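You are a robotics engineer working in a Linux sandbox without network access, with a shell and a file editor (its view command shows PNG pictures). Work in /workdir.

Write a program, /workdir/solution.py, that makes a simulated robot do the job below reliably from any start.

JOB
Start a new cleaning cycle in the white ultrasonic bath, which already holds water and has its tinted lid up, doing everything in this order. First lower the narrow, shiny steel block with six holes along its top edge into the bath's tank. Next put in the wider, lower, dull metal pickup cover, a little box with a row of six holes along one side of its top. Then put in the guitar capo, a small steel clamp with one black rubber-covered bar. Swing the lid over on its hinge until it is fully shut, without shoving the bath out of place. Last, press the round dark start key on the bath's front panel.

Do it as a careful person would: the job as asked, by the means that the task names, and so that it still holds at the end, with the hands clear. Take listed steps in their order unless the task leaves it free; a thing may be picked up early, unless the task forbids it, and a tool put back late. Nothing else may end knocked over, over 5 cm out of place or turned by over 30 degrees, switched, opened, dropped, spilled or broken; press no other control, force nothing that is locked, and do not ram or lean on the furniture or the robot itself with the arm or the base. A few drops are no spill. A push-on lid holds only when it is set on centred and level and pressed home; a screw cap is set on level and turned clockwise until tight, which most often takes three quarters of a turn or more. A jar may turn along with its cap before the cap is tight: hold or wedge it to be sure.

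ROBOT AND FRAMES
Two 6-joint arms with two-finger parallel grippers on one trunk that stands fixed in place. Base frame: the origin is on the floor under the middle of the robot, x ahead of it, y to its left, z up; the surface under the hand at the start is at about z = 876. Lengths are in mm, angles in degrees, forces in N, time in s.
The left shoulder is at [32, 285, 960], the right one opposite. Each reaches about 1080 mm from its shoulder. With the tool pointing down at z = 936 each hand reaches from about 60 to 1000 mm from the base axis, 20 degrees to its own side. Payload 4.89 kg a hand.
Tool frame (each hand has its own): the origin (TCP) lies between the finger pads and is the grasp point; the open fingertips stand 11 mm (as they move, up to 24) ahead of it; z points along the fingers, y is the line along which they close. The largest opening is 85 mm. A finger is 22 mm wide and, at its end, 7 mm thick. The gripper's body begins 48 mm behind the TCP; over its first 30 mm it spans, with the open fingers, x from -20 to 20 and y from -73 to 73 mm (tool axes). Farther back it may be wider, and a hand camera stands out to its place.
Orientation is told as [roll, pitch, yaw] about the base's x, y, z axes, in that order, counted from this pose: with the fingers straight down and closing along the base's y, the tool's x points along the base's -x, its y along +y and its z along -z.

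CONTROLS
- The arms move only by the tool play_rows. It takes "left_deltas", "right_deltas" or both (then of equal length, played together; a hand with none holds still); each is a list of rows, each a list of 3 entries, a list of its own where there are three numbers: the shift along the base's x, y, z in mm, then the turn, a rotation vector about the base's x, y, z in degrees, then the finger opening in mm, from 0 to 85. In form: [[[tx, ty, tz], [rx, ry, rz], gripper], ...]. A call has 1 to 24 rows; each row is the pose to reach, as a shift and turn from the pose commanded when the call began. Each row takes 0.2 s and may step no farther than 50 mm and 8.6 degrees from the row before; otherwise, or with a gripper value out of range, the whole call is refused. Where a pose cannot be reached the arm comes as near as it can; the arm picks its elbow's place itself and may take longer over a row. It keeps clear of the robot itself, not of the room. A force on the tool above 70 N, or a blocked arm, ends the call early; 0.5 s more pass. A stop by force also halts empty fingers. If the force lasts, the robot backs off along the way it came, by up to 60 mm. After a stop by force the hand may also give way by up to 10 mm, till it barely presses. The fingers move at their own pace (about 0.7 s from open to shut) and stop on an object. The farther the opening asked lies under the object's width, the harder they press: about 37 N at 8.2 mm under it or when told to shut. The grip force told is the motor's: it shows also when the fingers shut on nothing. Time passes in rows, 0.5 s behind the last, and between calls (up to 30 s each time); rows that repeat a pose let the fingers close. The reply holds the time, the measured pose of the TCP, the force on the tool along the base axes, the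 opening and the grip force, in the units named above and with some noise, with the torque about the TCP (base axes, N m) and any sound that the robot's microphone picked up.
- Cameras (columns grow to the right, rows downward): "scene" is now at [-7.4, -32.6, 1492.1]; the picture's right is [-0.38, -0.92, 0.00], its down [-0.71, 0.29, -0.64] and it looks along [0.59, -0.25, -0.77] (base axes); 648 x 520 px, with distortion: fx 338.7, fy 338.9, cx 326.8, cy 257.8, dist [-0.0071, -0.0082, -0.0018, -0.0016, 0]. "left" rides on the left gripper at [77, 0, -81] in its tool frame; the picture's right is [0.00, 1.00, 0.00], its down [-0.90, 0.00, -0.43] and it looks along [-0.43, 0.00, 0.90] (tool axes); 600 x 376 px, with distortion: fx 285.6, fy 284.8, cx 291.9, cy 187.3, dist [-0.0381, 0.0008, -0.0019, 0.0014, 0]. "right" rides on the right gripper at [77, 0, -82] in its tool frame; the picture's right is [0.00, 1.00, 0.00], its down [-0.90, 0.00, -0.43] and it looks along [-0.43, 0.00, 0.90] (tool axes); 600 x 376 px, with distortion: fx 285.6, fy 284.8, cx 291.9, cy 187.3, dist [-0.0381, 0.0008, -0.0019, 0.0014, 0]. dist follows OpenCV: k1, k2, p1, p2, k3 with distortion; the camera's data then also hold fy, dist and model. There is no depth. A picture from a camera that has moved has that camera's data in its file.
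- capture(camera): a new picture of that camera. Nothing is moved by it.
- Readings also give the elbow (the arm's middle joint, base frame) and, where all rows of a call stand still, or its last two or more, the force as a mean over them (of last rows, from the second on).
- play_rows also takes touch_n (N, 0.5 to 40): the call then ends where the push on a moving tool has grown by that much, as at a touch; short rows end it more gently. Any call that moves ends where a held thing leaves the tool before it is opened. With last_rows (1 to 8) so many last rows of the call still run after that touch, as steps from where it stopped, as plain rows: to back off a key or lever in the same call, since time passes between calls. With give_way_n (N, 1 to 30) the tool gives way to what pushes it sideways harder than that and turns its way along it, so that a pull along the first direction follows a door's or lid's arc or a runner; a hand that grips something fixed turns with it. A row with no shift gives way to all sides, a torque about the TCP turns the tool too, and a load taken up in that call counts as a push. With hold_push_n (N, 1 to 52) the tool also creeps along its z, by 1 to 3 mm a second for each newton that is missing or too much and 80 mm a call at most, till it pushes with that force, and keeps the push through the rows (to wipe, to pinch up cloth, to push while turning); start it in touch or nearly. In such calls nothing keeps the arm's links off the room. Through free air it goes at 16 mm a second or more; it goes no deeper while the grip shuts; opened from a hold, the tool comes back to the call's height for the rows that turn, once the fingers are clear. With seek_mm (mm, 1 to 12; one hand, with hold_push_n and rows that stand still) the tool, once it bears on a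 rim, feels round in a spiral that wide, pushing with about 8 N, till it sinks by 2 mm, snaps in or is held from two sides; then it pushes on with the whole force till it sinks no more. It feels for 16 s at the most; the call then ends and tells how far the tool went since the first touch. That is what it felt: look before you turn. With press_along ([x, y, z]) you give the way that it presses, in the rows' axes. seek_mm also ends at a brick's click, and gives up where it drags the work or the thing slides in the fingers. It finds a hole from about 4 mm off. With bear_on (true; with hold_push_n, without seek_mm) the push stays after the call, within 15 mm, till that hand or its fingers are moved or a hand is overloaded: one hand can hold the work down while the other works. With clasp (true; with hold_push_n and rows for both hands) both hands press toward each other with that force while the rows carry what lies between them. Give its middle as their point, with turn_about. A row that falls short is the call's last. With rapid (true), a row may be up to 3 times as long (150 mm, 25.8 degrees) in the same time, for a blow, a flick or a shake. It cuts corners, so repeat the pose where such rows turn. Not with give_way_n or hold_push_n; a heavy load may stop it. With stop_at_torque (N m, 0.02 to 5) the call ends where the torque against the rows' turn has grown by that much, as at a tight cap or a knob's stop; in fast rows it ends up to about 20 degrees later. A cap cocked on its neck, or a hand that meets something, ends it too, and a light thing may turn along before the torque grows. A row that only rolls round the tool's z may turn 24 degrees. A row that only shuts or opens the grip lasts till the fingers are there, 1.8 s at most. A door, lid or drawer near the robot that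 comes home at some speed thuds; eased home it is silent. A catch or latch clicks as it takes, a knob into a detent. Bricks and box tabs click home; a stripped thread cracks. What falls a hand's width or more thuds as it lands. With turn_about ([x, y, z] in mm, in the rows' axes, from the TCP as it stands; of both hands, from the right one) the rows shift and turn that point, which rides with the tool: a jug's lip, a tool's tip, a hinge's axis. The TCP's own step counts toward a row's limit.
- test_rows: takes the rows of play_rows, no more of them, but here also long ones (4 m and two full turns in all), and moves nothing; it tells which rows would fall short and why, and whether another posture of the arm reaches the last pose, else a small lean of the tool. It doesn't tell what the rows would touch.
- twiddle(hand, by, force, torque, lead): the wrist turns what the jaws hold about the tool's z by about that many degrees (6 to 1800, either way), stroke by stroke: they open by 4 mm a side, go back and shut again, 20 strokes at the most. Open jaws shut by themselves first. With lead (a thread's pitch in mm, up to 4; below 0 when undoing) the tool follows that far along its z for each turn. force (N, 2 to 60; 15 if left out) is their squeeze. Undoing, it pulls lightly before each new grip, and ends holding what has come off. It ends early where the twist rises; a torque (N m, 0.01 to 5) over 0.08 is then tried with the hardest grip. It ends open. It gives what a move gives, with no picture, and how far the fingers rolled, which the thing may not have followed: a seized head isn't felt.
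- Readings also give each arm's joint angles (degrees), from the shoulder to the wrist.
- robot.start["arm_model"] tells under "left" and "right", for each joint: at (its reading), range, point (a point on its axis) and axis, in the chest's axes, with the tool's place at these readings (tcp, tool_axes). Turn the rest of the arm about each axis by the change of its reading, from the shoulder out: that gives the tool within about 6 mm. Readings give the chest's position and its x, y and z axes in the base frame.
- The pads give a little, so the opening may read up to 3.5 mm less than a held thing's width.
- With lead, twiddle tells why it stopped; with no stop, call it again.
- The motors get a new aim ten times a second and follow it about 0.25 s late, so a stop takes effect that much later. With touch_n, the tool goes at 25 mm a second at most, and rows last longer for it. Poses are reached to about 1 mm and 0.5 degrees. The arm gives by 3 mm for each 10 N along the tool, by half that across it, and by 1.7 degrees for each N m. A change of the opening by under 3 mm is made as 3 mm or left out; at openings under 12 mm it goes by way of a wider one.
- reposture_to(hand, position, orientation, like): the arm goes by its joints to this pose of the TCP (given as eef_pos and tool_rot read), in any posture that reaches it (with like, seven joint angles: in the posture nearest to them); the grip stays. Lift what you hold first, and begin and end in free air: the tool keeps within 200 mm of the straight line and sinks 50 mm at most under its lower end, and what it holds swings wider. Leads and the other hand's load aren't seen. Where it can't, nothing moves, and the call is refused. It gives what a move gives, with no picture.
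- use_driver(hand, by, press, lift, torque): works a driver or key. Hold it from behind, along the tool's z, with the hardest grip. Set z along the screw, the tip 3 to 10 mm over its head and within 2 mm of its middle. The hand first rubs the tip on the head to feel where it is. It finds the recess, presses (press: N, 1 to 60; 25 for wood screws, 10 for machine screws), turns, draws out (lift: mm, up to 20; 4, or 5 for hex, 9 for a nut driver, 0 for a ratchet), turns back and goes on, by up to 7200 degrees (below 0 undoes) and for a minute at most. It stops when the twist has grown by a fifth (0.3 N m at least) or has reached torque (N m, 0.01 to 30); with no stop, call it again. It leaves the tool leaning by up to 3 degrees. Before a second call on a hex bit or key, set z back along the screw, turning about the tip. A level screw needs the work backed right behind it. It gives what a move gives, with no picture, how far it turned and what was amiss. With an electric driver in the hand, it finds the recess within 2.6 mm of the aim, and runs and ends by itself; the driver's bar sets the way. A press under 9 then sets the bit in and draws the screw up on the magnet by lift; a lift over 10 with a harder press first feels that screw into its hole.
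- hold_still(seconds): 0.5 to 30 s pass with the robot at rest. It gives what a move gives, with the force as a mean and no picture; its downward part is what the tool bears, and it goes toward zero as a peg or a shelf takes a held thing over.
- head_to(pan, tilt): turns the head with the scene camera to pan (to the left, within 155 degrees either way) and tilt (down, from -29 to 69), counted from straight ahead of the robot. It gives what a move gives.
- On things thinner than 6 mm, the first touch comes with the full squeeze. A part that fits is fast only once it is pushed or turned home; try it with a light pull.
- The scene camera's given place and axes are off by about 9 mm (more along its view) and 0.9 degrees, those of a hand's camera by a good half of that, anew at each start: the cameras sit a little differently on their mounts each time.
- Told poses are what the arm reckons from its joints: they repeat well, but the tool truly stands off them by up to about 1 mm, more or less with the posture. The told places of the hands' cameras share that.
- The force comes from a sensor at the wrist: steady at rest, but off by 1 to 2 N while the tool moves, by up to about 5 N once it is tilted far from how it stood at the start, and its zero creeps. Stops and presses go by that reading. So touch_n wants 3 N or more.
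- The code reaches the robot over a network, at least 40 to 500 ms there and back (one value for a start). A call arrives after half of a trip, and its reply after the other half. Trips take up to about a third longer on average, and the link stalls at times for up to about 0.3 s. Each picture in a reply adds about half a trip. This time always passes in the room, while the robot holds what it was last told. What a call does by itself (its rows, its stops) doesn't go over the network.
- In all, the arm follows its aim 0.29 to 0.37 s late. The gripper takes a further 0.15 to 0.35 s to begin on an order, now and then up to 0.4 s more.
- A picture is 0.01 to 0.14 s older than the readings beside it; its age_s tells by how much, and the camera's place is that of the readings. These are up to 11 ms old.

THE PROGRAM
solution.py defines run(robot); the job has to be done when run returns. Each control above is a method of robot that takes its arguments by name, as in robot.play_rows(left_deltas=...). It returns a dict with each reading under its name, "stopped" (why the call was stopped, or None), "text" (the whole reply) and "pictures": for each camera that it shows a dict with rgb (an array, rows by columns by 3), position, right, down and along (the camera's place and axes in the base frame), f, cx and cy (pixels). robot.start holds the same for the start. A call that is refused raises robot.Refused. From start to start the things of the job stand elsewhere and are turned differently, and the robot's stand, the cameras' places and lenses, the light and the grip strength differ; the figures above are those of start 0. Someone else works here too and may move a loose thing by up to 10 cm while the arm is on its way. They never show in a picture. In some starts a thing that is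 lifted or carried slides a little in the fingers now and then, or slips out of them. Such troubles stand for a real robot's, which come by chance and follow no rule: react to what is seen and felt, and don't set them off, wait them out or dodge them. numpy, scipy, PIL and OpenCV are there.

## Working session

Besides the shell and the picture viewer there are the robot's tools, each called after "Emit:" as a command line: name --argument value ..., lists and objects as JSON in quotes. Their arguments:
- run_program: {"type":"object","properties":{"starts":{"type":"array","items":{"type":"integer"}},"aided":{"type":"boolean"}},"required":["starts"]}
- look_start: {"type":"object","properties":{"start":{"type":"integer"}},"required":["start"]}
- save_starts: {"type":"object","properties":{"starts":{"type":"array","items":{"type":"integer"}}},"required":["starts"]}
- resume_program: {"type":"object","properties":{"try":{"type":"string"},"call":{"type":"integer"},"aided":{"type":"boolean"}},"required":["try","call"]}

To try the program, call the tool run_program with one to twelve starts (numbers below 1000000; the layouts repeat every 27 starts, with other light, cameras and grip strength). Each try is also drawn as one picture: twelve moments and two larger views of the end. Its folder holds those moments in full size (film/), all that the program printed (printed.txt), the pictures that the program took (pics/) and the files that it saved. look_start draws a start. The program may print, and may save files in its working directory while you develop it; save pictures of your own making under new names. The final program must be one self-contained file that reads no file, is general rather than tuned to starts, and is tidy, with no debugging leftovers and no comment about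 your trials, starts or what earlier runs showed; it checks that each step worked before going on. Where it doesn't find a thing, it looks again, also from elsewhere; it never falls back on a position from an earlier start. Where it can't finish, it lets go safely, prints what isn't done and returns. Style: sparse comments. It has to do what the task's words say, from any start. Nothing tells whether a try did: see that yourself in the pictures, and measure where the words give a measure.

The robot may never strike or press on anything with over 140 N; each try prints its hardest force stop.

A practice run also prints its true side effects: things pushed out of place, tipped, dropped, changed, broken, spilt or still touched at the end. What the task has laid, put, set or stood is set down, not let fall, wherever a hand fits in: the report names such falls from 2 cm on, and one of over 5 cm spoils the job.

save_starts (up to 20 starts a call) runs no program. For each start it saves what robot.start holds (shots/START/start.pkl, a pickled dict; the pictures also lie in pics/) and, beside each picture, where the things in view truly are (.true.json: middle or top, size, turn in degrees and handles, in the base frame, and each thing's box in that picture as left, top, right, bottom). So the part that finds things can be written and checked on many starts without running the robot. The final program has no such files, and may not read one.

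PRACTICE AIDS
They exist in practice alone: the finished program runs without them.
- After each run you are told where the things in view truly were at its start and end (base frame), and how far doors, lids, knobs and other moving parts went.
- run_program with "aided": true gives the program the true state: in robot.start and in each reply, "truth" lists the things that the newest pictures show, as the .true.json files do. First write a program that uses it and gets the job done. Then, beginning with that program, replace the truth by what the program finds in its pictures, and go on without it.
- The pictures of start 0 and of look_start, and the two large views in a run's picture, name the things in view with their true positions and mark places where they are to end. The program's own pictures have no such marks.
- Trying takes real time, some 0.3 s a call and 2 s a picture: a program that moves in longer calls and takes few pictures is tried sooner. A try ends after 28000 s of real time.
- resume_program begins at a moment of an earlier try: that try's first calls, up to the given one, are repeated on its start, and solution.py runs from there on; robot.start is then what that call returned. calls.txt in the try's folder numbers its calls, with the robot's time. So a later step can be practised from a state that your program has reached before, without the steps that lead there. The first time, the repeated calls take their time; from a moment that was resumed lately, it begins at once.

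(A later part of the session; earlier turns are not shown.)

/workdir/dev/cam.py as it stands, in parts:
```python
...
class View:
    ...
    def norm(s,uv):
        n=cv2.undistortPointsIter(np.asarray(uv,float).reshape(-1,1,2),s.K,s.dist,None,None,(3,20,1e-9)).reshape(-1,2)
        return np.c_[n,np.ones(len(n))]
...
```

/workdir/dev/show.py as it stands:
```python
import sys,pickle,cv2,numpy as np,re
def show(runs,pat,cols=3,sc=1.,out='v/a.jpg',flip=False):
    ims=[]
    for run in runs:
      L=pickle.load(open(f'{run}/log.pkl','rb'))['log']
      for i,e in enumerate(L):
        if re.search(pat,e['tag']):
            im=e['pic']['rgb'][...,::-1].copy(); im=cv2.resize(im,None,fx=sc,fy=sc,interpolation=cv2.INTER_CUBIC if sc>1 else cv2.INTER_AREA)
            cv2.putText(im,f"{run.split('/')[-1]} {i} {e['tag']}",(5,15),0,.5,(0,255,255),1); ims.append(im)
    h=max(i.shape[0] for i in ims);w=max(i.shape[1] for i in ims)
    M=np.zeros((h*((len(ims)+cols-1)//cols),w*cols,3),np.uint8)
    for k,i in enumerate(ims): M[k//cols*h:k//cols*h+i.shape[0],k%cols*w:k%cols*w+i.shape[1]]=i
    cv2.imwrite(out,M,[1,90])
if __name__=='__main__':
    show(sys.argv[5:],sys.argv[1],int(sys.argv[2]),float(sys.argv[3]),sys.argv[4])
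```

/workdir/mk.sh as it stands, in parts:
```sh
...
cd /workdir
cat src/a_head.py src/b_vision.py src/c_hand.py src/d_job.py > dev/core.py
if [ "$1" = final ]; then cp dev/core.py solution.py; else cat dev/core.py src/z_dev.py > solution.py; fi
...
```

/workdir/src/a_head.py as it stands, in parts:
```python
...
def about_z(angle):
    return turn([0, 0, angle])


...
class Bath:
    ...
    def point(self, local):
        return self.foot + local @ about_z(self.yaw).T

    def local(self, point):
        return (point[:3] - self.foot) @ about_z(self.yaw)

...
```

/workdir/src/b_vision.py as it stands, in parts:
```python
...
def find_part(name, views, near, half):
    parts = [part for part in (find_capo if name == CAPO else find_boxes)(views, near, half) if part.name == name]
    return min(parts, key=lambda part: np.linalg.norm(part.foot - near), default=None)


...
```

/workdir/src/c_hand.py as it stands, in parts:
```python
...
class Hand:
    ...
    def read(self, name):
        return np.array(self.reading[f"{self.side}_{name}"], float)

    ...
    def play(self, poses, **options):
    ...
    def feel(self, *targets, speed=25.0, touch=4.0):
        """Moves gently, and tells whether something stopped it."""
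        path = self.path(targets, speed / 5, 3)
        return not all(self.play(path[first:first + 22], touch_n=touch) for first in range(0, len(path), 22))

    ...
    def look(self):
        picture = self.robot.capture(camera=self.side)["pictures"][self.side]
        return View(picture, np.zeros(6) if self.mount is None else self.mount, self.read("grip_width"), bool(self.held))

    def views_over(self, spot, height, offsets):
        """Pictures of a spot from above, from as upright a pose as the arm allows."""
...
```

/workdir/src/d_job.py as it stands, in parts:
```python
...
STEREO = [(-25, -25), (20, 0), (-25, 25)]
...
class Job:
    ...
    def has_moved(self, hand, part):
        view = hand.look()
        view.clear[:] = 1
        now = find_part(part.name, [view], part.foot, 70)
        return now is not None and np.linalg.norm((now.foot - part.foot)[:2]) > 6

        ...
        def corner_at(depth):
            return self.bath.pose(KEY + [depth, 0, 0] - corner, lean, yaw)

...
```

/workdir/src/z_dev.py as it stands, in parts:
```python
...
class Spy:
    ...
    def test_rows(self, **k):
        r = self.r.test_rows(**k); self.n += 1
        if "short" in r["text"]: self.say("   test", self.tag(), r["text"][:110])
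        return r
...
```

Emit:
run_program --starts '[115,119,121]' --aided true

```text
start 115: the program ran to its end; ended at 371 s after 204 calls; force stops 0; side effects: none; picture: runs/015_start115/film.png
truly, at the start (base frame, mm): tremolo block middle [361.0, 82.0, 894.0], turned 86.0 degrees; ultrasonic bath middle [954.0, 353.0, 929.0], turned -84.0 degrees; pickup cover middle [278.0, 336.0, 885.0], turned -125.0 degrees; capo middle [419.0, -472.0, 885.0], turned -172.0 degrees; bath lid middle [1006.0, 358.0, 1052.0], turned to 74.8 degrees (shut 0.0, open 100.0); start key middle [892.0, 296.0, 902.0], slid to -0.0 (shut 0.0, open 2.0); fifth tuning key middle [527.0, 334.0, 886.0], turned to -0.0 degrees (shut 0.0, open 360.0); sixth tuning key middle [527.0, 298.0, 886.0], turned to -0.0 degrees (shut 0.0, open 360.0); fourth tuning key middle [527.0, 370.0, 886.0], turned to -0.0 degrees (shut 0.0, open 360.0); guitar neck middle [580.0, 93.0, 891.0], turned 90.0 degrees; second tuning key middle [633.0, 334.0, 886.0], turned to 0.0 degrees (shut 0.0, open 360.0); first tuning key middle [633.0, 298.0, 886.0], turned to 0.0 degrees (shut 0.0, open 360.0); third tuning key middle [633.0, 370.0, 886.0], turned to 0.0 degrees (shut 0.0, open 360.0); oiling tin middle [540.0, 500.0, 882.0], turned -90.0 degrees; control plate middle [660.0, 250.0, 877.0], turned -86.0 degrees
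truly, at the end (base frame, mm): tremolo block middle [955.0, 404.0, 943.0], turned 7.0 degrees; ultrasonic bath middle [954.0, 353.0, 929.0], turned -84.0 degrees; bath lid middle [952.0, 353.0, 986.0], turned to -0.0 degrees (shut 0.0, open 100.0); start key middle [892.0, 296.0, 902.0], slid to -0.0 (shut 0.0, open 2.0); press lever middle [734.0, 668.0, 1142.0], turned to -0.0 degrees (shut 0.0, open 110.0); oiling tin middle [540.0, 500.0, 882.0], turned -90.0 degrees; guitar body middle [373.0, -764.0, 907.0], turned -90.0 degrees; press ram middle [670.0, 700.0, 1012.0], slid to 0.0 (shut 0.0, open 24.0); black wire middle [457.0, -817.0, 929.0]; brown wire middle [452.0, -835.0, 933.0]; earbud middle [600.0, -605.0, 886.0], turned -90.0 degrees; truss rod wrench middle [613.0, -496.0, 885.0], turned 177.0 degrees; fourth tuning key middle [527.0, 370.0, 886.0], turned to -0.0 degrees (shut 0.0, open 360.0); vape pen middle [661.0, -520.0, 931.0], turned -85.0 degrees; guitar pick middle [604.0, -627.0, 880.0], turned -90.0 degrees
truly, parts that move: bath lid turns from 0 (shut) to 100 (open) degrees: 74.8 at the start, -0 to 74.8 on the way, -0 at the end; start key slides from 0 (shut) to 2 (open) mm: -0 at the start, -0 to 1.2 on the way, -0 at the end; fifth tuning key turns from 0 (shut) to 360 (open) degrees: -0 at the start, -0 to -0 on the way, -0 at the end; sixth tuning key turns from 0 (shut) to 360 (open) degrees: -0 at the start, -0 to -0 on the way, -0 at the end; fourth tuning key turns from 0 (shut) to 360 (open) degrees: -0 at the start, -0 to -0 on the way, -0 at the end; second tuning key turns from 0 (shut) to 360 (open) degrees: 0 at the start, 0 to 0 on the way, 0 at the end; first tuning key turns from 0 (shut) to 360 (open) degrees: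 0 at the start, 0 to 0 on the way, 0 at the end; third tuning key turns from 0 (shut) to 360 (open) degrees: 0 at the start, 0 to 0 on the way, 0 at the end
Trouble: the key did not click.
Done.

start 119: the program ran to its end; ended at 350 s after 239 calls; force stops 0; side effects: none; picture: runs/015_start119/film.png
truly, at the start (base frame, mm): tremolo block middle [427.0, -255.0, 894.0], turned -78.0 degrees; ultrasonic bath middle [960.0, 40.0, 929.0], turned -90.0 degrees; pickup cover middle [345.0, 144.0, 885.0], turned -6.0 degrees; capo middle [517.0, -772.0, 885.0], turned 103.0 degrees; bath lid middle [1012.0, 40.0, 1052.0], turned to 75.0 degrees (shut 0.0, open 100.0); start key middle [892.0, -10.0, 902.0], slid to -0.0 (shut 0.0, open 2.0); oiling tin middle [590.0, 150.0, 882.0], turned -90.0 degrees; fourth tuning key middle [577.0, 20.0, 886.0], turned to -0.0 degrees (shut 0.0, open 360.0); fifth tuning key middle [577.0, -16.0, 886.0], turned to -0.0 degrees (shut 0.0, open 360.0); sixth tuning key middle [577.0, -52.0, 886.0], turned to -0.0 degrees (shut 0.0, open 360.0); press lever middle [784.0, 318.0, 1142.0], turned to -0.0 degrees (shut 0.0, open 110.0); press ram middle [720.0, 350.0, 1012.0], slid to 0.0 (shut 0.0, open 24.0); third tuning key middle [683.0, 20.0, 886.0], turned to 0.0 degrees (shut 0.0, open 360.0); second tuning key middle [683.0, -16.0, 886.0], turned to 0.0 degrees (shut 0.0, open 360.0); fret middle [730.0, 200.0, 900.0], slid to 0.0 (shut 0.0, open 2.0); fretting test block middle [730.0, 200.0, 888.0], turned -90.0 degrees
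truly, at the end (base frame, mm): tremolo block middle [964.0, 91.0, 943.0], turned 0.0 degrees; ultrasonic bath middle [960.0, 40.0, 929.0], turned -90.0 degrees; bath lid middle [958.0, 40.0, 986.0], turned to -0.0 degrees (shut 0.0, open 100.0); start key middle [892.0, -10.0, 902.0], slid to -0.0 (shut 0.0, open 2.0); felt rubbing block middle [570.0, -660.0, 891.0], turned -10.0 degrees
truly, parts that move: bath lid turns from 0 (shut) to 100 (open) degrees: 75 at the start, -0 to 75 on the way, -0 at the end; start key slides from 0 (shut) to 2 (open) mm: -0 at the start, -0 to 1.2 on the way, -0 at the end; fourth tuning key turns from 0 (shut) to 360 (open) degrees: -0 at the start, -0 to -0 on the way, -0 at the end; fifth tuning key turns from 0 (shut) to 360 (open) degrees: -0 at the start, -0 to -0 on the way, -0 at the end; sixth tuning key turns from 0 (shut) to 360 (open) degrees: -0 at the start, -0 to -0 on the way, -0 at the end; press lever turns from 0 (shut) to 110 (open) degrees: -0 at the start, -0 to -0 on the way, -0 at the end; press ram slides from 0 (shut) to 24 (open) mm: 0 at the start, 0 to 0 on the way, 0 at the end; third tuning key turns from 0 (shut) to 360 (open) degrees: 0 at the start, 0 to 0 on the way, 0 at the end
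Trouble: the pickup cover slipped out of the fingers.
Done.

start 121: the program ran to its end; ended at 367 s after 212 calls; force stops 0; side effects: none; picture: runs/015_start121/film.png
truly, at the start (base frame, mm): tremolo block middle [430.0, -119.0, 894.0], turned -147.0 degrees; ultrasonic bath middle [960.0, 40.0, 929.0], turned -90.0 degrees; pickup cover middle [486.0, 34.0, 885.0], turned 86.0 degrees; capo middle [497.0, -809.0, 885.0], turned -169.0 degrees; bath lid middle [1012.0, 40.0, 1052.0], turned to 75.0 degrees (shut 0.0, open 100.0); start key middle [892.0, -10.0, 902.0], slid to -0.0 (shut 0.0, open 2.0); guitar neck middle [630.0, -257.0, 891.0], turned 90.0 degrees; sixth tuning key middle [577.0, -52.0, 886.0], turned to -0.0 degrees (shut 0.0, open 360.0)
truly, at the end (base frame, mm): tremolo block middle [965.0, 89.0, 943.0], turned 180.0 degrees; ultrasonic bath middle [960.0, 40.0, 929.0], turned -90.0 degrees; bath lid middle [958.0, 40.0, 986.0], turned to -0.0 degrees (shut 0.0, open 100.0); start key middle [892.0, -10.0, 902.0], slid to -0.0 (shut 0.0, open 2.0); felt rubbing block middle [570.0, -660.0, 891.0], turned -10.0 degrees
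truly, parts that move: bath lid turns from 0 (shut) to 100 (open) degrees: 75 at the start, -0 to 75 on the way, -0 at the end; start key slides from 0 (shut) to 2 (open) mm: -0 at the start, -0 to 1.3 on the way, -0 at the end; sixth tuning key turns from 0 (shut) to 360 (open) degrees: -0 at the start, -0 to -0 on the way, -0 at the end; fourth tuning key turns from 0 (shut) to 360 (open) degrees: -0 at the start, -0 to -0 on the way, -0 at the end; fifth tuning key turns from 0 (shut) to 360 (open) degrees: -0 at the start, -0 to -0 on the way, -0 at the end; third tuning key turns from 0 (shut) to 360 (open) degrees: 0 at the start, 0 to 0 on the way, 0 at the end; second tuning key turns from 0 (shut) to 360 (open) degrees: 0 at the start, 0 to 0 on the way, 0 at the end; first tuning key turns from 0 (shut) to 360 (open) degrees: 0 at the start, 0 to 0 on the way, 0 at the end
Done.
```

```bash
cd /workdir; for r in 115 119 121; do echo == $r; grep -h "panel_match\|changed_share\|lane\|least_lean\|TROUBLE" runs/015_start$r/trace.txt | tr '\n' ' ' | sed 's/  */ /g'; echo; done; grep -A1 "press_key" runs/015_start115/trace.txt | cut -c1-190 | head -60
```

```text
== 115
 lane ([-450. 125. 60.] [-240. 125. 60.]) least_lean 23 panel_match 0.91 changed_share 0.12 least_lean 23 panel_match 0.93 changed_share 0.12 least_lean 23 panel_match 0.92 changed_share 0.13 least_lean 45 !!! TROUBLE the key did not click 
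== 119
 lane ([-450. 50. 60.] [-240. 50. 60.]) test least_lean<tank_lean left hand would fall short: row 2, 3, 4 (row 2: joint 3 at its end (1 is at the shoulder); short by 8.0 mm and test least_lean<tank_lean left hand would fall short: row 3, 4 (row 3: joint 3 at its end (1 is at the shoulder); short by 59.0 mm and 0 test least_lean<tank_lean left hand would fall short: row 3, 4 (row 3: joint 3 at its end (1 is at the shoulder); short by 34.0 mm and 0 test least_lean<tank_lean left hand would fall short: row 3 (row 3: joint 3 at its end (1 is at the shoulder); short by 12.0 mm and 0.0 least_lean 31 panel_match 0.86 changed_share 0.13 test least_lean<tank_lean left hand would fall short: row 2, 3, 4 (row 2: joint 3 at its end (1 is at the shoulder); short by 6.0 mm and test least_lean<tank_lean left hand would fall short: row 3, 4 (row 3: joint 3 at its end (1 is at the shoulder); short by 57.0 mm and 0 test least_lean<tank_lean left hand would fall short: row 3, 4 (row 3: joint 3 at its end (1 is at the shoulder); short by 31.0 mm and 0 test least_lean<tank_lean left hand would fall short: row 3 (row 3: joint 3 at its end (1 is at the shoulder); short by 9.0 mm and 0.0 d least_lean 31 !!! TROUBLE the pickup cover slipped out of the fingers test least_lean<tank_lean left hand would fall short: row 2, 3, 4 (row 2: joint 3 at its end (1 is at the shoulder); short by 7.0 mm and test least_lean<tank_lean left hand would fall short: row 3, 4 (row 3: joint 3 at its end (1 is at the shoulder); short by 58.0 mm and 0 test least_lean<tank_lean left hand would fall short: row 3, 4 (row 3: joint 3 at its end (1 is at the shoulder); short by 33.0 mm and 0 test least_lean<tank_lean left hand would fall short: row 3 (row 3: joint 3 at its end (1 is at the shoulder); short by 11.0 mm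 and 0.0 least_lean 31 panel_match 0.84 changed_share 0.15 test least_lean<tank_lean left hand would fall short: row 2, 3, 4 (row 2: joint 3 at its end (1 is at the shoulder); short by 8.0 mm and test least_lean<tank_lean left hand would fall short: row 3, 4 (row 3: joint 3 at its end (1 is at the shoulder); short by 59.0 mm and 0 test least_lean<tank_lean left hand would fall short: row 3, 4 (row 3: joint 3 at its end (1 is at the shoulder); short by 34.0 mm and 0 test least_lean<tank_lean left hand would fall short: row 3 (row 3: joint 3 at its end (1 is at the shoulder); short by 12.0 mm and 0.0 least_lean 31 panel_match 0.88 changed_share 0.17 test least_lean<shut_lid left hand would fall short: row 2, 3 (row 2: joint 3 at its end (1 is at the shoulder); short by 18.0 mm and 0 test least_lean<shut_lid left hand would fall short: row 2 (row 2: joint 3 at its end (1 is at the shoulder); short by 7.0 mm and 0.0 d least_lean 51 
== 121
 lane ([-450. 50. 60.] [-240. 50. 60.]) test least_lean<tank_lean left hand would fall short: row 2, 3, 4 (row 2: joint 3 at its end (1 is at the shoulder); short by 5.0 mm and test least_lean<tank_lean left hand would fall short: row 3, 4 (row 3: joint 3 at its end (1 is at the shoulder); short by 48.0 mm and 0 test least_lean<tank_lean left hand would fall short: row 3, 4 (row 3: joint 3 at its end (1 is at the shoulder); short by 24.0 mm and 0 least_lean 29 panel_match 0.93 changed_share 0.11 test least_lean<tank_lean left hand would fall short: row 2, 3, 4 (row 2: joint 3 at its end (1 is at the shoulder); short by 4.0 mm and test least_lean<tank_lean left hand would fall short: row 3, 4 (row 3: joint 3 at its end (1 is at the shoulder); short by 48.0 mm and 0 test least_lean<tank_lean left hand would fall short: row 3, 4 (row 3: joint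 3 at its end (1 is at the shoulder); short by 24.0 mm and 0 least_lean 29 panel_match 0.81 changed_share 0.13 test least_lean<tank_lean left hand would fall short: row 2, 3, 4 (row 2: joint 3 at its end (1 is at the shoulder); short by 5.0 mm and test least_lean<tank_lean left hand would fall short: row 3, 4 (row 3: joint 3 at its end (1 is at the shoulder); short by 48.0 mm and 0 test least_lean<tank_lean left hand would fall short: row 3, 4 (row 3: joint 3 at its end (1 is at the shoulder); short by 24.0 mm and 0 least_lean 29 panel_match 0.87 changed_share 0.12 test least_lean<shut_lid left hand would fall short: row 2 (row 2: joint 3 at its end (1 is at the shoulder); short by 14.0 mm and 0.0 test least_lean<shut_lid left hand would fall short: row 2 (row 2: joint 3 at its end (1 is at the shoulder); short by 3.0 mm and 0.0 d least_lean 51 
#181 324.4 press_key l [798.2, 318.3, 1025.6] [-0.1, -34.9, 6.3] F [0.0, 1.5, -1.9] w 85.1 0.1 
#182 pic 48 press_key
    find_bath (0.75 ([954.85 354.65 875.09] 6.12))
#183 327.5 press_key l [798.2, 318.2, 1025.3] [-0.1, -34.9, 6.3] F [0.3, 1.2, -1.7] w 0.0 27.4 
#184 330.4 press_key l [842.8, 292.0, 914.6] [0.1, -34.9, -6.0] F [-0.7, 1.8, -0.6] w 0.0 26.9 
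#185 333.1 press_key l [858.1, 293.7, 912.9] [0.0, -35.3, -6.0] F [0.3, 1.1, -2.0] w 0.0 26.5 stopped in row 10 (left hand): the force on the tool changed by as much as was asked; the comman
#186 336.9 press_key l [755.6, 333.3, 1074.6] [0.0, -29.9, 6.2] F [0.5, 1.1, -2.1] w 0.0 27.3 
!!! TROUBLE the key did not click
#187 338.5 press_key l [797.8, 317.2, 1025.2] [0.1, -34.9, 6.2] F [0.1, 1.3, -1.4] w 85.1 0.0 
#188 pic 49 press_key
    find_bath (0.73 ([954.83 354.82 875.09] 6.11))
#189 341.3 press_key l [797.7, 317.4, 1025.4] [0.1, -34.9, 6.2] F [0.0, 0.9, -1.6] w 0.0 27.1 
#190 344.1 press_key l [842.8, 292.3, 913.9] [-0.1, -34.9, -5.6] F [0.3, 1.4, -2.1] w 0.0 27.6 
#191 347.0 press_key l [863.3, 294.9, 913.5] [-0.1, -35.3, -6.1] F [-0.6, 1.5, -1.4] w 0.0 27.4 
#192 348.5 press_key l [862.5, 294.2, 914.0] [0.1, -35.0, -6.0] F [-0.2, 1.0, -2.4] w 0.0 26.9 
#193 349.9 press_key l [863.6, 294.8, 912.7] [0.2, -35.0, -6.0] F [-0.4, 1.1, -2.0] w 0.0 26.7 
#194 351.4 press_key l [864.8, 294.9, 913.8] [0.2, -35.0, -6.0] F [0.1, 0.5, -2.0] w 0.0 26.8 
#195 352.8 press_key l [864.6, 294.0, 913.9] [-0.5, -35.0, -5.6] F [0.0, 1.2, -1.9] w 0.0 27.0 
#196 354.3 press_key l [865.7, 294.8, 913.8] [0.2, -35.0, -6.0] F [0.0, 0.8, -2.4] w 0.0 27.4 
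#197 355.8 press_key l [866.6, 294.9, 913.4] [0.0, -34.9, -6.0] F [-0.5, 0.8, -1.8] w 0.0 27.0 
#198 357.2 press_key l [866.6, 294.9, 913.6] [0.1, -35.0, -6.0] F [0.1, 1.3, -2.0] w 0.0 26.9 
#199 358.7 press_key l [866.6, 294.9, 913.6] [0.1, -35.0, -6.0] F [-0.3, 1.4, -2.1] w 0.0 26.8 
#200 360.1 press_key l [868.0, 295.0, 913.7] [-0.4, -34.9, -5.4] F [-0.9, 1.0, -2.0] w 0.0 27.1  heard: click
      TRUE start key [892.0, 296.0, 902.0] 0.5
#201 361.6 press_key l [868.6, 295.1, 913.7] [0.2, -34.8, -6.2] F [-1.4, 1.8, -2.3] w 0.0 27.0 
      TRUE start key [893.0, 296.0, 902.0] 1.2
#202 365.5 press_key l [756.7, 333.6, 1075.4] [0.2, -30.2, 6.2] F [0.8, 1.1, -2.0] w 0.0 27.2 
      TRUE start key [892.0, 296.0, 902.0] -0.0
```

```bash
cd /workdir; python dev/show.py 'overview<tank|sight|^lower' 3 0.8 v/a.jpg runs/015_start119 runs/015_start121; sed -n '/lower<load/,$p' runs/015_start119/trace.txt | grep -v "TRUE bath\|TRUE ultra\|room\|inspect\|pick<" | cut -c1-170 | head -90
```

```text
#57 71.3 lower<load l [812.4, 89.3, 1047.2] [0.0, -31.1, 0.1] F [-0.2, 0.3, -1.7] w 14.0 32.6 
      TRUE tremolo block [820.0, 89.0, 1015.0] 0.0 1
#58 pic 18 lower<load
    panel_match 0.86
#59 74.0 lower<load l [957.0, 89.1, 1021.9] [0.1, -31.1, 0.1] F [-0.9, 0.2, -2.5] w 14.0 32.4 
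      TRUE tremolo block [965.0, 89.0, 989.0] 0.0 1
#60 76.4 lower<load l [957.7, 88.7, 984.3] [0.1, -31.0, 0.1] F [0.2, 0.3, -1.2] w 14.0 33.0 
      TRUE tremolo block [965.0, 89.0, 951.0] 0.0 1
#61 78.7 lower<load l [956.5, 88.6, 975.6] [0.1, -31.0, 0.1] F [0.0, 0.0, -1.2] w 14.0 33.0 stopped in row 8 (left hand): the force on the tool changed by as much as was 
      TRUE tremolo block [964.0, 89.0, 943.0] 0.0 0
#62 80.4 lower<load l [956.5, 88.7, 975.7] [0.1, -31.0, 0.1] F [0.3, 0.2, 0.4] w 19.5 0.0 
      TRUE tremolo block [964.0, 88.0, 943.0] 0.0 0
#63 81.9 load l [956.7, 88.6, 1019.0] [0.1, -31.0, 0.1] F [-0.2, 0.2, 0.5] w 19.5 0.0 
#64 83.9 overview<tank_filled l [841.3, 39.0, 1155.9] [0.0, -44.7, -0.1] F [0.4, -0.1, 1.0] w 85.0 0.1 
#65 pic 19 overview<tank_filled
    find_bath (0.95 ([960.92  39.24 875.88] 0.22))
    changed_share 0.13
#66 85.8 recover l [741.4, 38.7, 1155.1] [0.0, -44.7, -0.1] F [0.5, -0.3, 1.0] w 85.0 0.1 
   test least_lean<tank_lean left hand would fall short: row 2, 3, 4 (row 2: joint 3 at its end (1 is at the shoulder); short by 6.0 mm and
   test least_lean<tank_lean left hand would fall short: row 3, 4 (row 3: joint 3 at its end (1 is at the shoulder); short by 57.0 mm and 0
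   test least_lean<tank_lean left hand would fall short: row 3, 4 (row 3: joint 3 at its end (1 is at the shoulder); short by 31.0 mm and 0
   test least_lean<tank_lean left hand would fall short: row 3 (row 3: joint 3 at its end (1 is at the shoulder); short by 9.0 mm and 0.0 d
    least_lean 31
    find_part (pickup cover [345.77 142.93 875.09] -5.64 (70 38 18) False)
    plan (((0 0) 0 38 7 18.0 6.0) False 31)
    find_part (pickup cover [345.52 142.96 875.91] -5.71 (70 38 18) False)
      TRUE pickup cover [345.0, 143.0, 885.0] -6.0 0
#85 pic 24 has_moved<pick
    find_part None
#86 107.6 lift<fetch l [338.2, 143.3, 967.0] [0.0, -31.3, -5.9] F [0.1, 0.2, -0.4] w 0.0 23.3 stopped in row 4 (left hand): the held thing left the tool; the commanded po
      TRUE pickup cover [342.0, 131.0, 885.0] 10.0 0
!!! TROUBLE the pickup cover slipped out of the fingers
#87 109.5 recover l [337.8, 143.4, 1046.4] [0.1, -31.2, -5.9] F [-0.1, 0.1, 0.4] w 0.0 24.5 
   test least_lean<tank_lean left hand would fall short: row 2, 3, 4 (row 2: joint 3 at its end (1 is at the shoulder); short by 7.0 mm and
   test least_lean<tank_lean left hand would fall short: row 3, 4 (row 3: joint 3 at its end (1 is at the shoulder); short by 58.0 mm and 0
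   test least_lean<tank_lean left hand would fall short: row 3, 4 (row 3: joint 3 at its end (1 is at the shoulder); short by 33.0 mm and 0
   test least_lean<tank_lean left hand would fall short: row 3 (row 3: joint 3 at its end (1 is at the shoulder); short by 11.0 mm and 0.0 
    least_lean 31
    find_part (pickup cover [342.93 129.74 875.44] 10.16 (70 38 18) False)
    plan (((0 0) 0 38 7 18.0 6.0) False 31)
    find_part (pickup cover [342.9  129.81 875.67] 10.12 (70 38 18) False)
      TRUE pickup cover [343.0, 130.0, 885.0] 10.0 0
#106 pic 29 has_moved<pick
    find_part None
#107 129.7 lift<fetch l [336.2, 128.6, 966.8] [0.2, -31.0, 10.1] F [0.3, -0.1, -0.5] w 37.8 33.0 
      TRUE pickup cover [343.0, 130.0, 945.0] 10.0 0
#108 133.5 lower<load l [813.7, 25.2, 1027.6] [0.0, -31.2, 0.1] F [0.0, 0.5, 0.0] w 37.8 33.0 
      TRUE pickup cover [820.0, 25.0, 998.0] 0.0 1
#109 pic 30 lower<load
    panel_match 0.84
#110 136.2 lower<load l [958.9, 26.7, 1002.4] [0.0, -31.2, 0.1] F [-0.3, 0.3, 0.0] w 37.8 32.2 
      TRUE pickup cover [966.0, 27.0, 973.0] 0.0 1
#111 138.6 lower<load l [958.8, 25.7, 964.8] [-0.4, -30.5, 0.3] F [-0.2, 0.5, 0.8] w 37.8 32.8 
      TRUE pickup cover [965.0, 26.0, 935.0] 0.0 0
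#112 140.0 lower<load l [958.7, 25.7, 964.2] [-0.4, -30.6, 0.3] F [0.0, 0.5, 1.5] w 37.8 33.0 stopped in row 4 (left hand): the force on the tool changed by as much as wa
      TRUE pickup cover [965.0, 26.0, 934.0] 0.0 0
#113 141.7 lower<load l [958.7, 25.6, 964.1] [0.2, -30.7, 0.5] F [-0.3, 0.4, 0.5] w 43.3 0.0 
      TRUE pickup cover [965.0, 26.0, 934.0] 1.0 0
      TRUE pickup cover [963.0, -7.0, 934.0] 6.0 1
      TRUE pickup cover [963.0, -7.0, 934.0] 6.0 0
#119 153.8 load l [964.5, 30.9, 1018.1] [-0.6, -30.9, 0.4] F [0.1, 0.1, 0.6] w 0.0 24.5 
#120 155.9 overview<tank_filled l [840.8, 38.8, 1156.8] [0.5, -45.0, -0.2] F [0.1, 0.4, -0.3] w 84.6 0.0 
#121 pic 31 overview<tank_filled
    find_bath (0.95 ([961.05  38.95 875.88] -0.0))
    changed_share 0.15
#122 157.7 recover l [741.3, 39.7, 1156.2] [0.5, -45.0, -0.2] F [0.5, 0.2, 1.3] w 84.6 0.0 
   test least_lean<tank_lean left hand would fall short: row 2, 3, 4 (row 2: joint 3 at its end (1 is at the shoulder); short by 8.0 mm and
   test least_lean<tank_lean left hand would fall short: row 3, 4 (row 3: joint 3 at its end (1 is at the shoulder); short by 59.0 mm and 0
   test least_lean<tank_lean left hand would fall short: row 3, 4 (row 3: joint 3 at its end (1 is at the shoulder); short by 34.0 mm and 0
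   test least_lean<tank_lean left hand would fall short: row 3 (row 3: joint 3 at its end (1 is at the shoulder); short by 12.0 mm and 0.0 
    least_lean 31
#128 163.0 park<take l [359.5, 558.6, 1246.4] [0.0, -0.4, 0.1] F [0.0, 0.2, 0.2] w 84.6 0.0 
#130 165.2 take<search r [425.3, -429.4, 1150.7] [0.0, -0.1, -0.1] F [-0.2, -1.2, 0.7] w 85.0 0.1 
#131 pic 32 take<search
#133 168.3 take<search r [385.1, -370.8, 1101.2] [-0.1, 0.0, -69.9] F [-0.1, -0.6, 1.0] w 85.0 0.2 
#134 pic 33 take<search
#136 171.4 take<search r [484.7, -469.6, 1080.5] [-0.1, 30.2, 0.1] F [2.6, -1.3, -0.5] w 85.0 0.2 
#137 pic 34 take<search
#139 174.8 take<search r [425.2, -490.0, 1121.3] [0.0, -10.2, 69.9] F [0.3, -0.7, 1.8] w 85.0 0.0 
#140 pic 35 take<search
#142 177.5 take<search r [385.2, -410.0, 1080.3] [0.1, -25.1, 10.1] F [-0.6, -0.4, 1.9] w 85.0 0.1 
#143 pic 36 take<search
    calibrate ([-3.96  1.53 -0.69  0.18 -0.01 -0.15] 876.35)
#145 183.9 search<fetch r [487.0, -715.6, 1169.8] [0.0, 0.4, 0.0] F [0.1, 0.2, 0.6] w 85.0 0.0 
#146 pic 37 search<fetch
    find_part (capo [ 513.92 -774.56  876.98] 96.02 (74 39 10) False)
    find_part (capo [ 512.38 -773.19  882.35] 95.61 (74 39 10) False)
    plan (((-7 0) 0 39 1.5 18.0 6.0) True 0)
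#156 200.4 free_spot<fetch r [388.7, -58.1, 1130.5] [-0.2, 0.2, -0.1] F [0.3, -0.4, 0.4] w 85.0 0.0 
#157 201.7 free_spot<fetch r [382.9, -24.9, 1129.5] [0.3, 0.1, 0.4] F [0.3, -0.4, 0.4] w 85.0 0.1 
```

```bash
cd /workdir; python dev/show.py 'has_moved' 4 0.7 v/a.jpg runs/015_start115 runs/015_start119 runs/015_start121; grep -h -A3 "has_moved" runs/015*/trace.txt | grep find_part; sed -i 's/self.say("   test", self.tag(), r\["text"\]\[:110\])/"least_lean" in self.tag() or self.say("   test", self.tag(), r["text"][:110])/' src/z_dev.py; ls runs/015_start121/film
```

```text
    find_part None
    find_part (pickup cover [277.97 336.65 874.88] -124.92 (70 38 18) False)
    find_part (capo [ 424.3  -477.07  878.5 ] -179.6 (74 39 10) False)
    find_part None
    find_part (steel block [ 428.17 -255.83  875.97] 102.12 (70 14 36) False)
    find_part None
    find_part None
    find_part (capo [ 513.39 -775.79  880.6 ] 96.15 (74 39 10) False)
    find_part None
    find_part (steel block [ 428.86 -119.26  875.64] 33.87 (70 14 36) False)
    find_part (pickup cover [484.05  32.59 875.68] 85.75 (70 38 18) False)
    find_part (capo [ 498.51 -809.97  879.35] -175.28 (74 39 10) False)
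    find_part None
00_0s.png
01_25s.png
02_43s.png
03_68s.png
04_88s.png
05_112s.png
06_135s.png
07_172s.png
08_212s.png
09_265s.png
10_312s.png
11_367s.png
```

View /workdir/v/a.jpg

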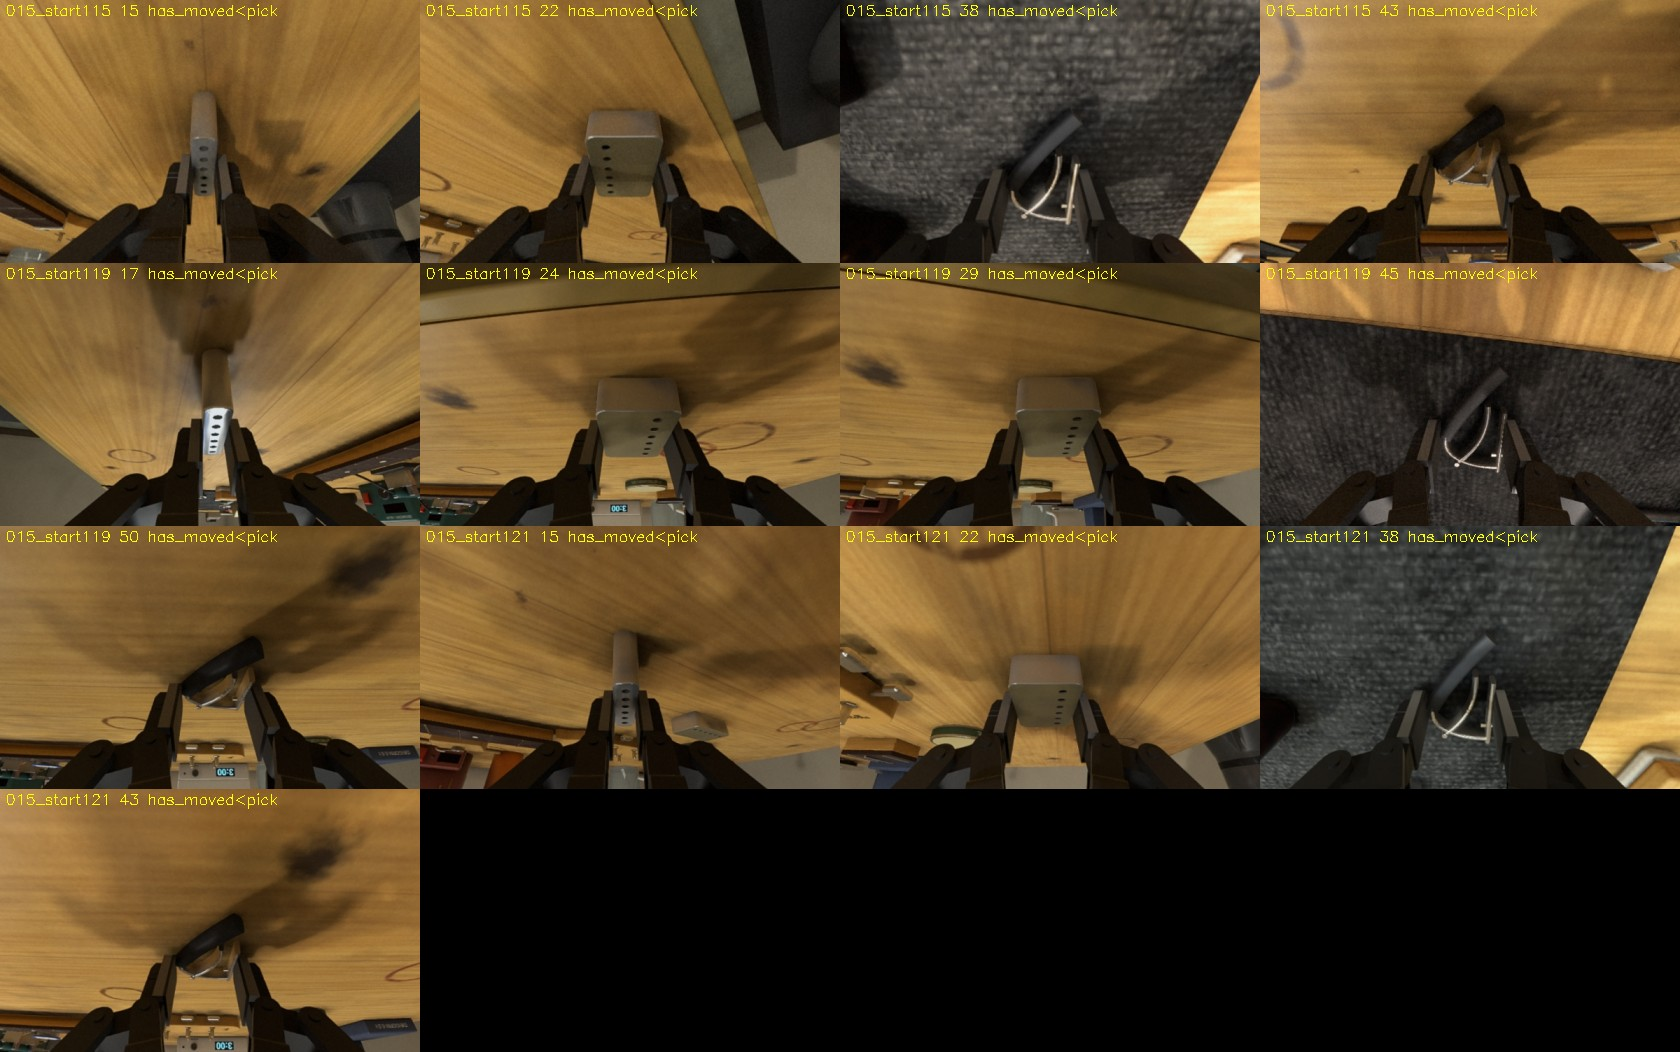

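View /workdir/runs/015_start121/film.png

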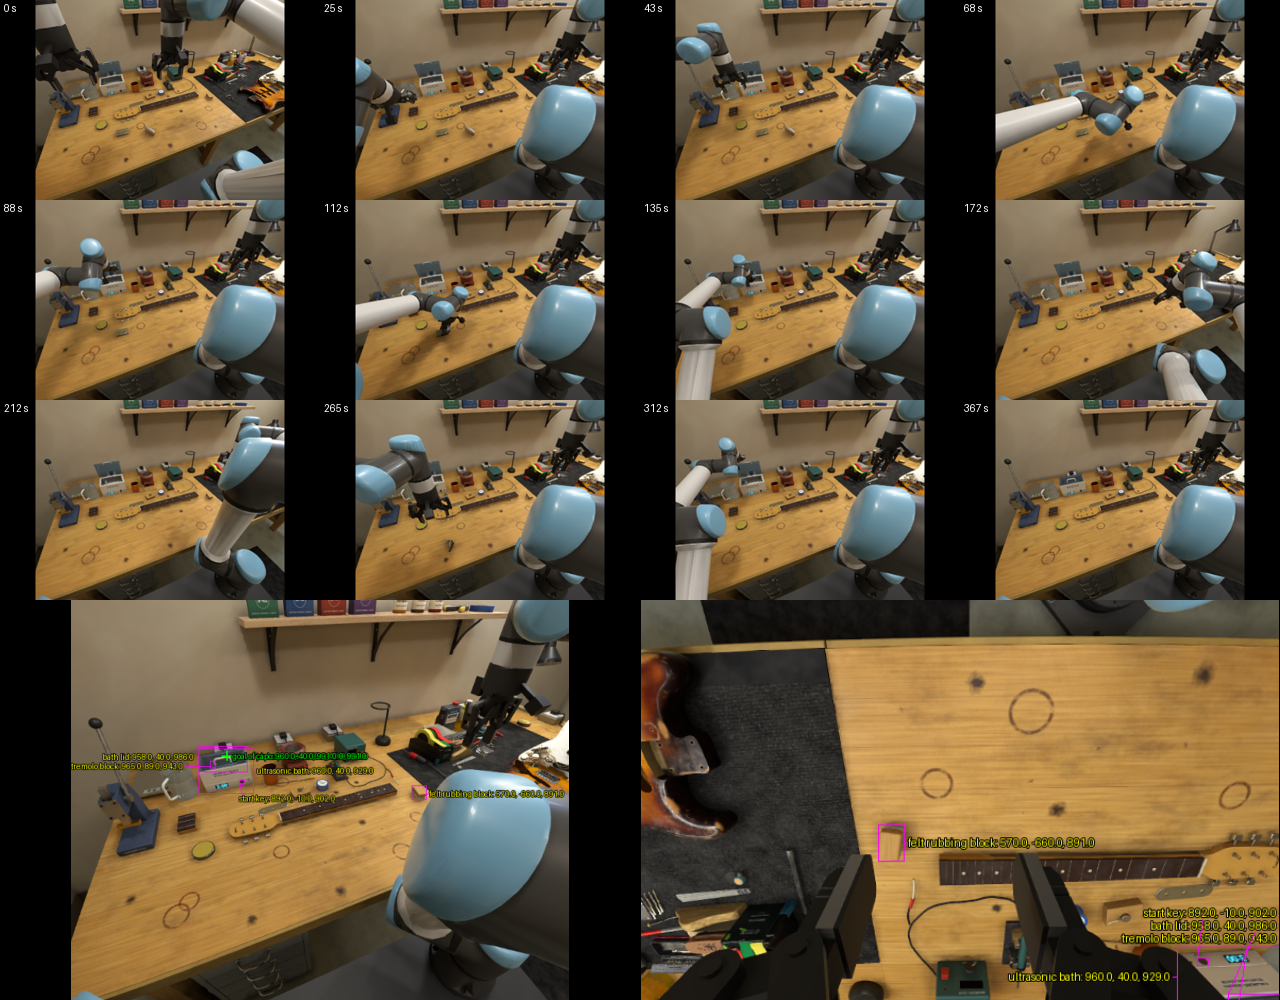

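```bash
cd /workdir; cat > dev/sub.py <<'E'
def sub(path, old, new):
    path='/workdir/src/'+{'A':'a_head.py','B':'b_vision.py','C':'c_hand.py','D':'d_job.py','Z':'z_dev.py'}[path]
    s=open(path).read(); assert s.count(old)==1, (path, s.count(old), old); open(path,'w').write(s.replace(old,new))
E
cd dev; python - <<'E'
from sub import sub
sub('D',' or self.has_moved(hand, part):',':')
sub('D','''    def has_moved(self, hand, part):
        view = hand.look()
        view.clear[:] = 1
        now = find_part(part.name, [view], part.foot, 70)
        return now is not None and np.linalg.norm((now.foot - part.foot)[:2]) > 6

''','')
sub('D','''        lanes = [self.bath.point([[x, y, 0] for x in range(-450, -230, 10)]) for y in range(-60, 130, 5)]
        lane = max(lanes, key=lambda lane: min(60, clutter.tree.query(lane, k=[10])[0].min()) - 0.02 * abs(self.bath.local(lane[0])[1]))
''','''        lanes = [self.bath.foot + [[x, y, 0] for x in range(-460, -230, 10)] for y in sorted(range(-80, 140, 5), key=abs)]
        lane = max(lanes, key=lambda lane: min(50, clutter.tree.query(lane, k=[10])[0].min()))
''')
sub('D','self.main.views_over(self.bath.point([-330, 40, 0]), 335, STEREO)','self.main.views_over(self.bath.foot + [-340, 30, 0], 335, STEREO)')
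sub('D','''        clicked = False
        if not hand.feel(corner_at(-22), corner_at(-5), speed=12, touch=3):
            hand.play([corner_at(-5)] * 3)
            free = hand.read("wrist_force")
            for depth in np.arange(-4, 6, 0.6):
                hand.play([corner_at(depth)] * 3)
                push = (free - hand.read("wrist_force")) @ about_z(self.bath.yaw)[:, 0]
                clicked = "click" in hand.reading["text"]
                if clicked:
                    hand.play([corner_at(depth + 0.9)] * 3)
                if clicked or push > 4:
                    break
''','''        hand.play([corner_at(-25)] * 3)
        free, clicked = hand.read("wrist_force"), False
        hand.feel(corner_at(-4), speed=12, touch=3)
        for depth in np.arange(self.bath.local(hand.pose)[0] - self.bath.local(corner_at(0))[0], 6, 0.6):
            hand.play([corner_at(depth)] * 3)
            push = (free - hand.read("wrist_force")) @ about_z(self.bath.yaw)[:, 0]
            clicked = "click" in hand.reading["text"]
            if clicked:
                hand.play([corner_at(depth + 1.4)] * 3)
            if clicked or push > 4.5:
                break
''')
E
cd ..; ./mk.sh
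cat > dev/st.py <<'E'
import sys,re,glob,os
for run in sorted(sum([glob.glob('/workdir/runs/'+a) for a in sys.argv[1:]],[])):
    T=open(run+'/trace.txt').read().split('\n'); o=[os.path.basename(run)]
    g=lambda k:[l.split(k)[1].strip() for l in T if l.startswith('    '+k)]
    o+=['lane',*[x.split()[1] for x in g('lane')],'lean',*sorted(set(g('least_lean'))),'panel',*g('panel_match'),'tank',*g('changed_share')]
    for nm in ('tremolo block','pickup cover','capo'):
        t=[l.split(nm)[1] for l in T if l.startswith('      TRUE '+nm)]
        b=[l for l in T if l.startswith('      TRUE ultrasonic')]
        if t and b:
            import numpy as np
            f=lambda s:[float(x) for x in re.findall(r'-?[\d.]+',s)]
            p,q=f(t[-1]),f(b[-1]); a=np.radians(q[3]+90); d=np.subtract(p[:2],q[:2])
            o.append(f"{nm[:4]}({d@[np.cos(a),np.sin(a)]:.0f},{d@[-np.sin(a),np.cos(a)]:.0f},{p[2]-925:.0f} t{p[4]:.0f})")
    o+=['lid',*g('lid_angle')]
    print(' '.join(o))
    for l in T:
        if 'TROUBLE' in l: print('     ',l[:140])
E
python dev/st.py '015*'
```

```text
1132 solution.py
015_start115 lane 125. lean 23 45 panel 0.91 0.93 0.92 tank 0.12 0.12 0.13 trem(6,51,18 t0) pick(0,-47,9 t0) capo(5,10,5 t0) lid (0.67 73.5) (0.83 0.0)
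      !!! TROUBLE the key did not click
015_start119 lane 50. lean 31 51 panel 0.86 0.84 0.88 tank 0.13 0.15 0.17 trem(4,51,18 t0) pick(2,-48,9 t0) capo(5,10,5 t0) lid (0.72 74.0) (0.83 0.0)
      !!! TROUBLE the pickup cover slipped out of the fingers
015_start121 lane 50. lean 29 51 panel 0.93 0.81 0.87 tank 0.11 0.13 0.12 trem(5,49,18 t0) pick(1,-48,9 t0) capo(3,10,5 t0) lid (0.66 73.5) (0.74 -0.5)
```

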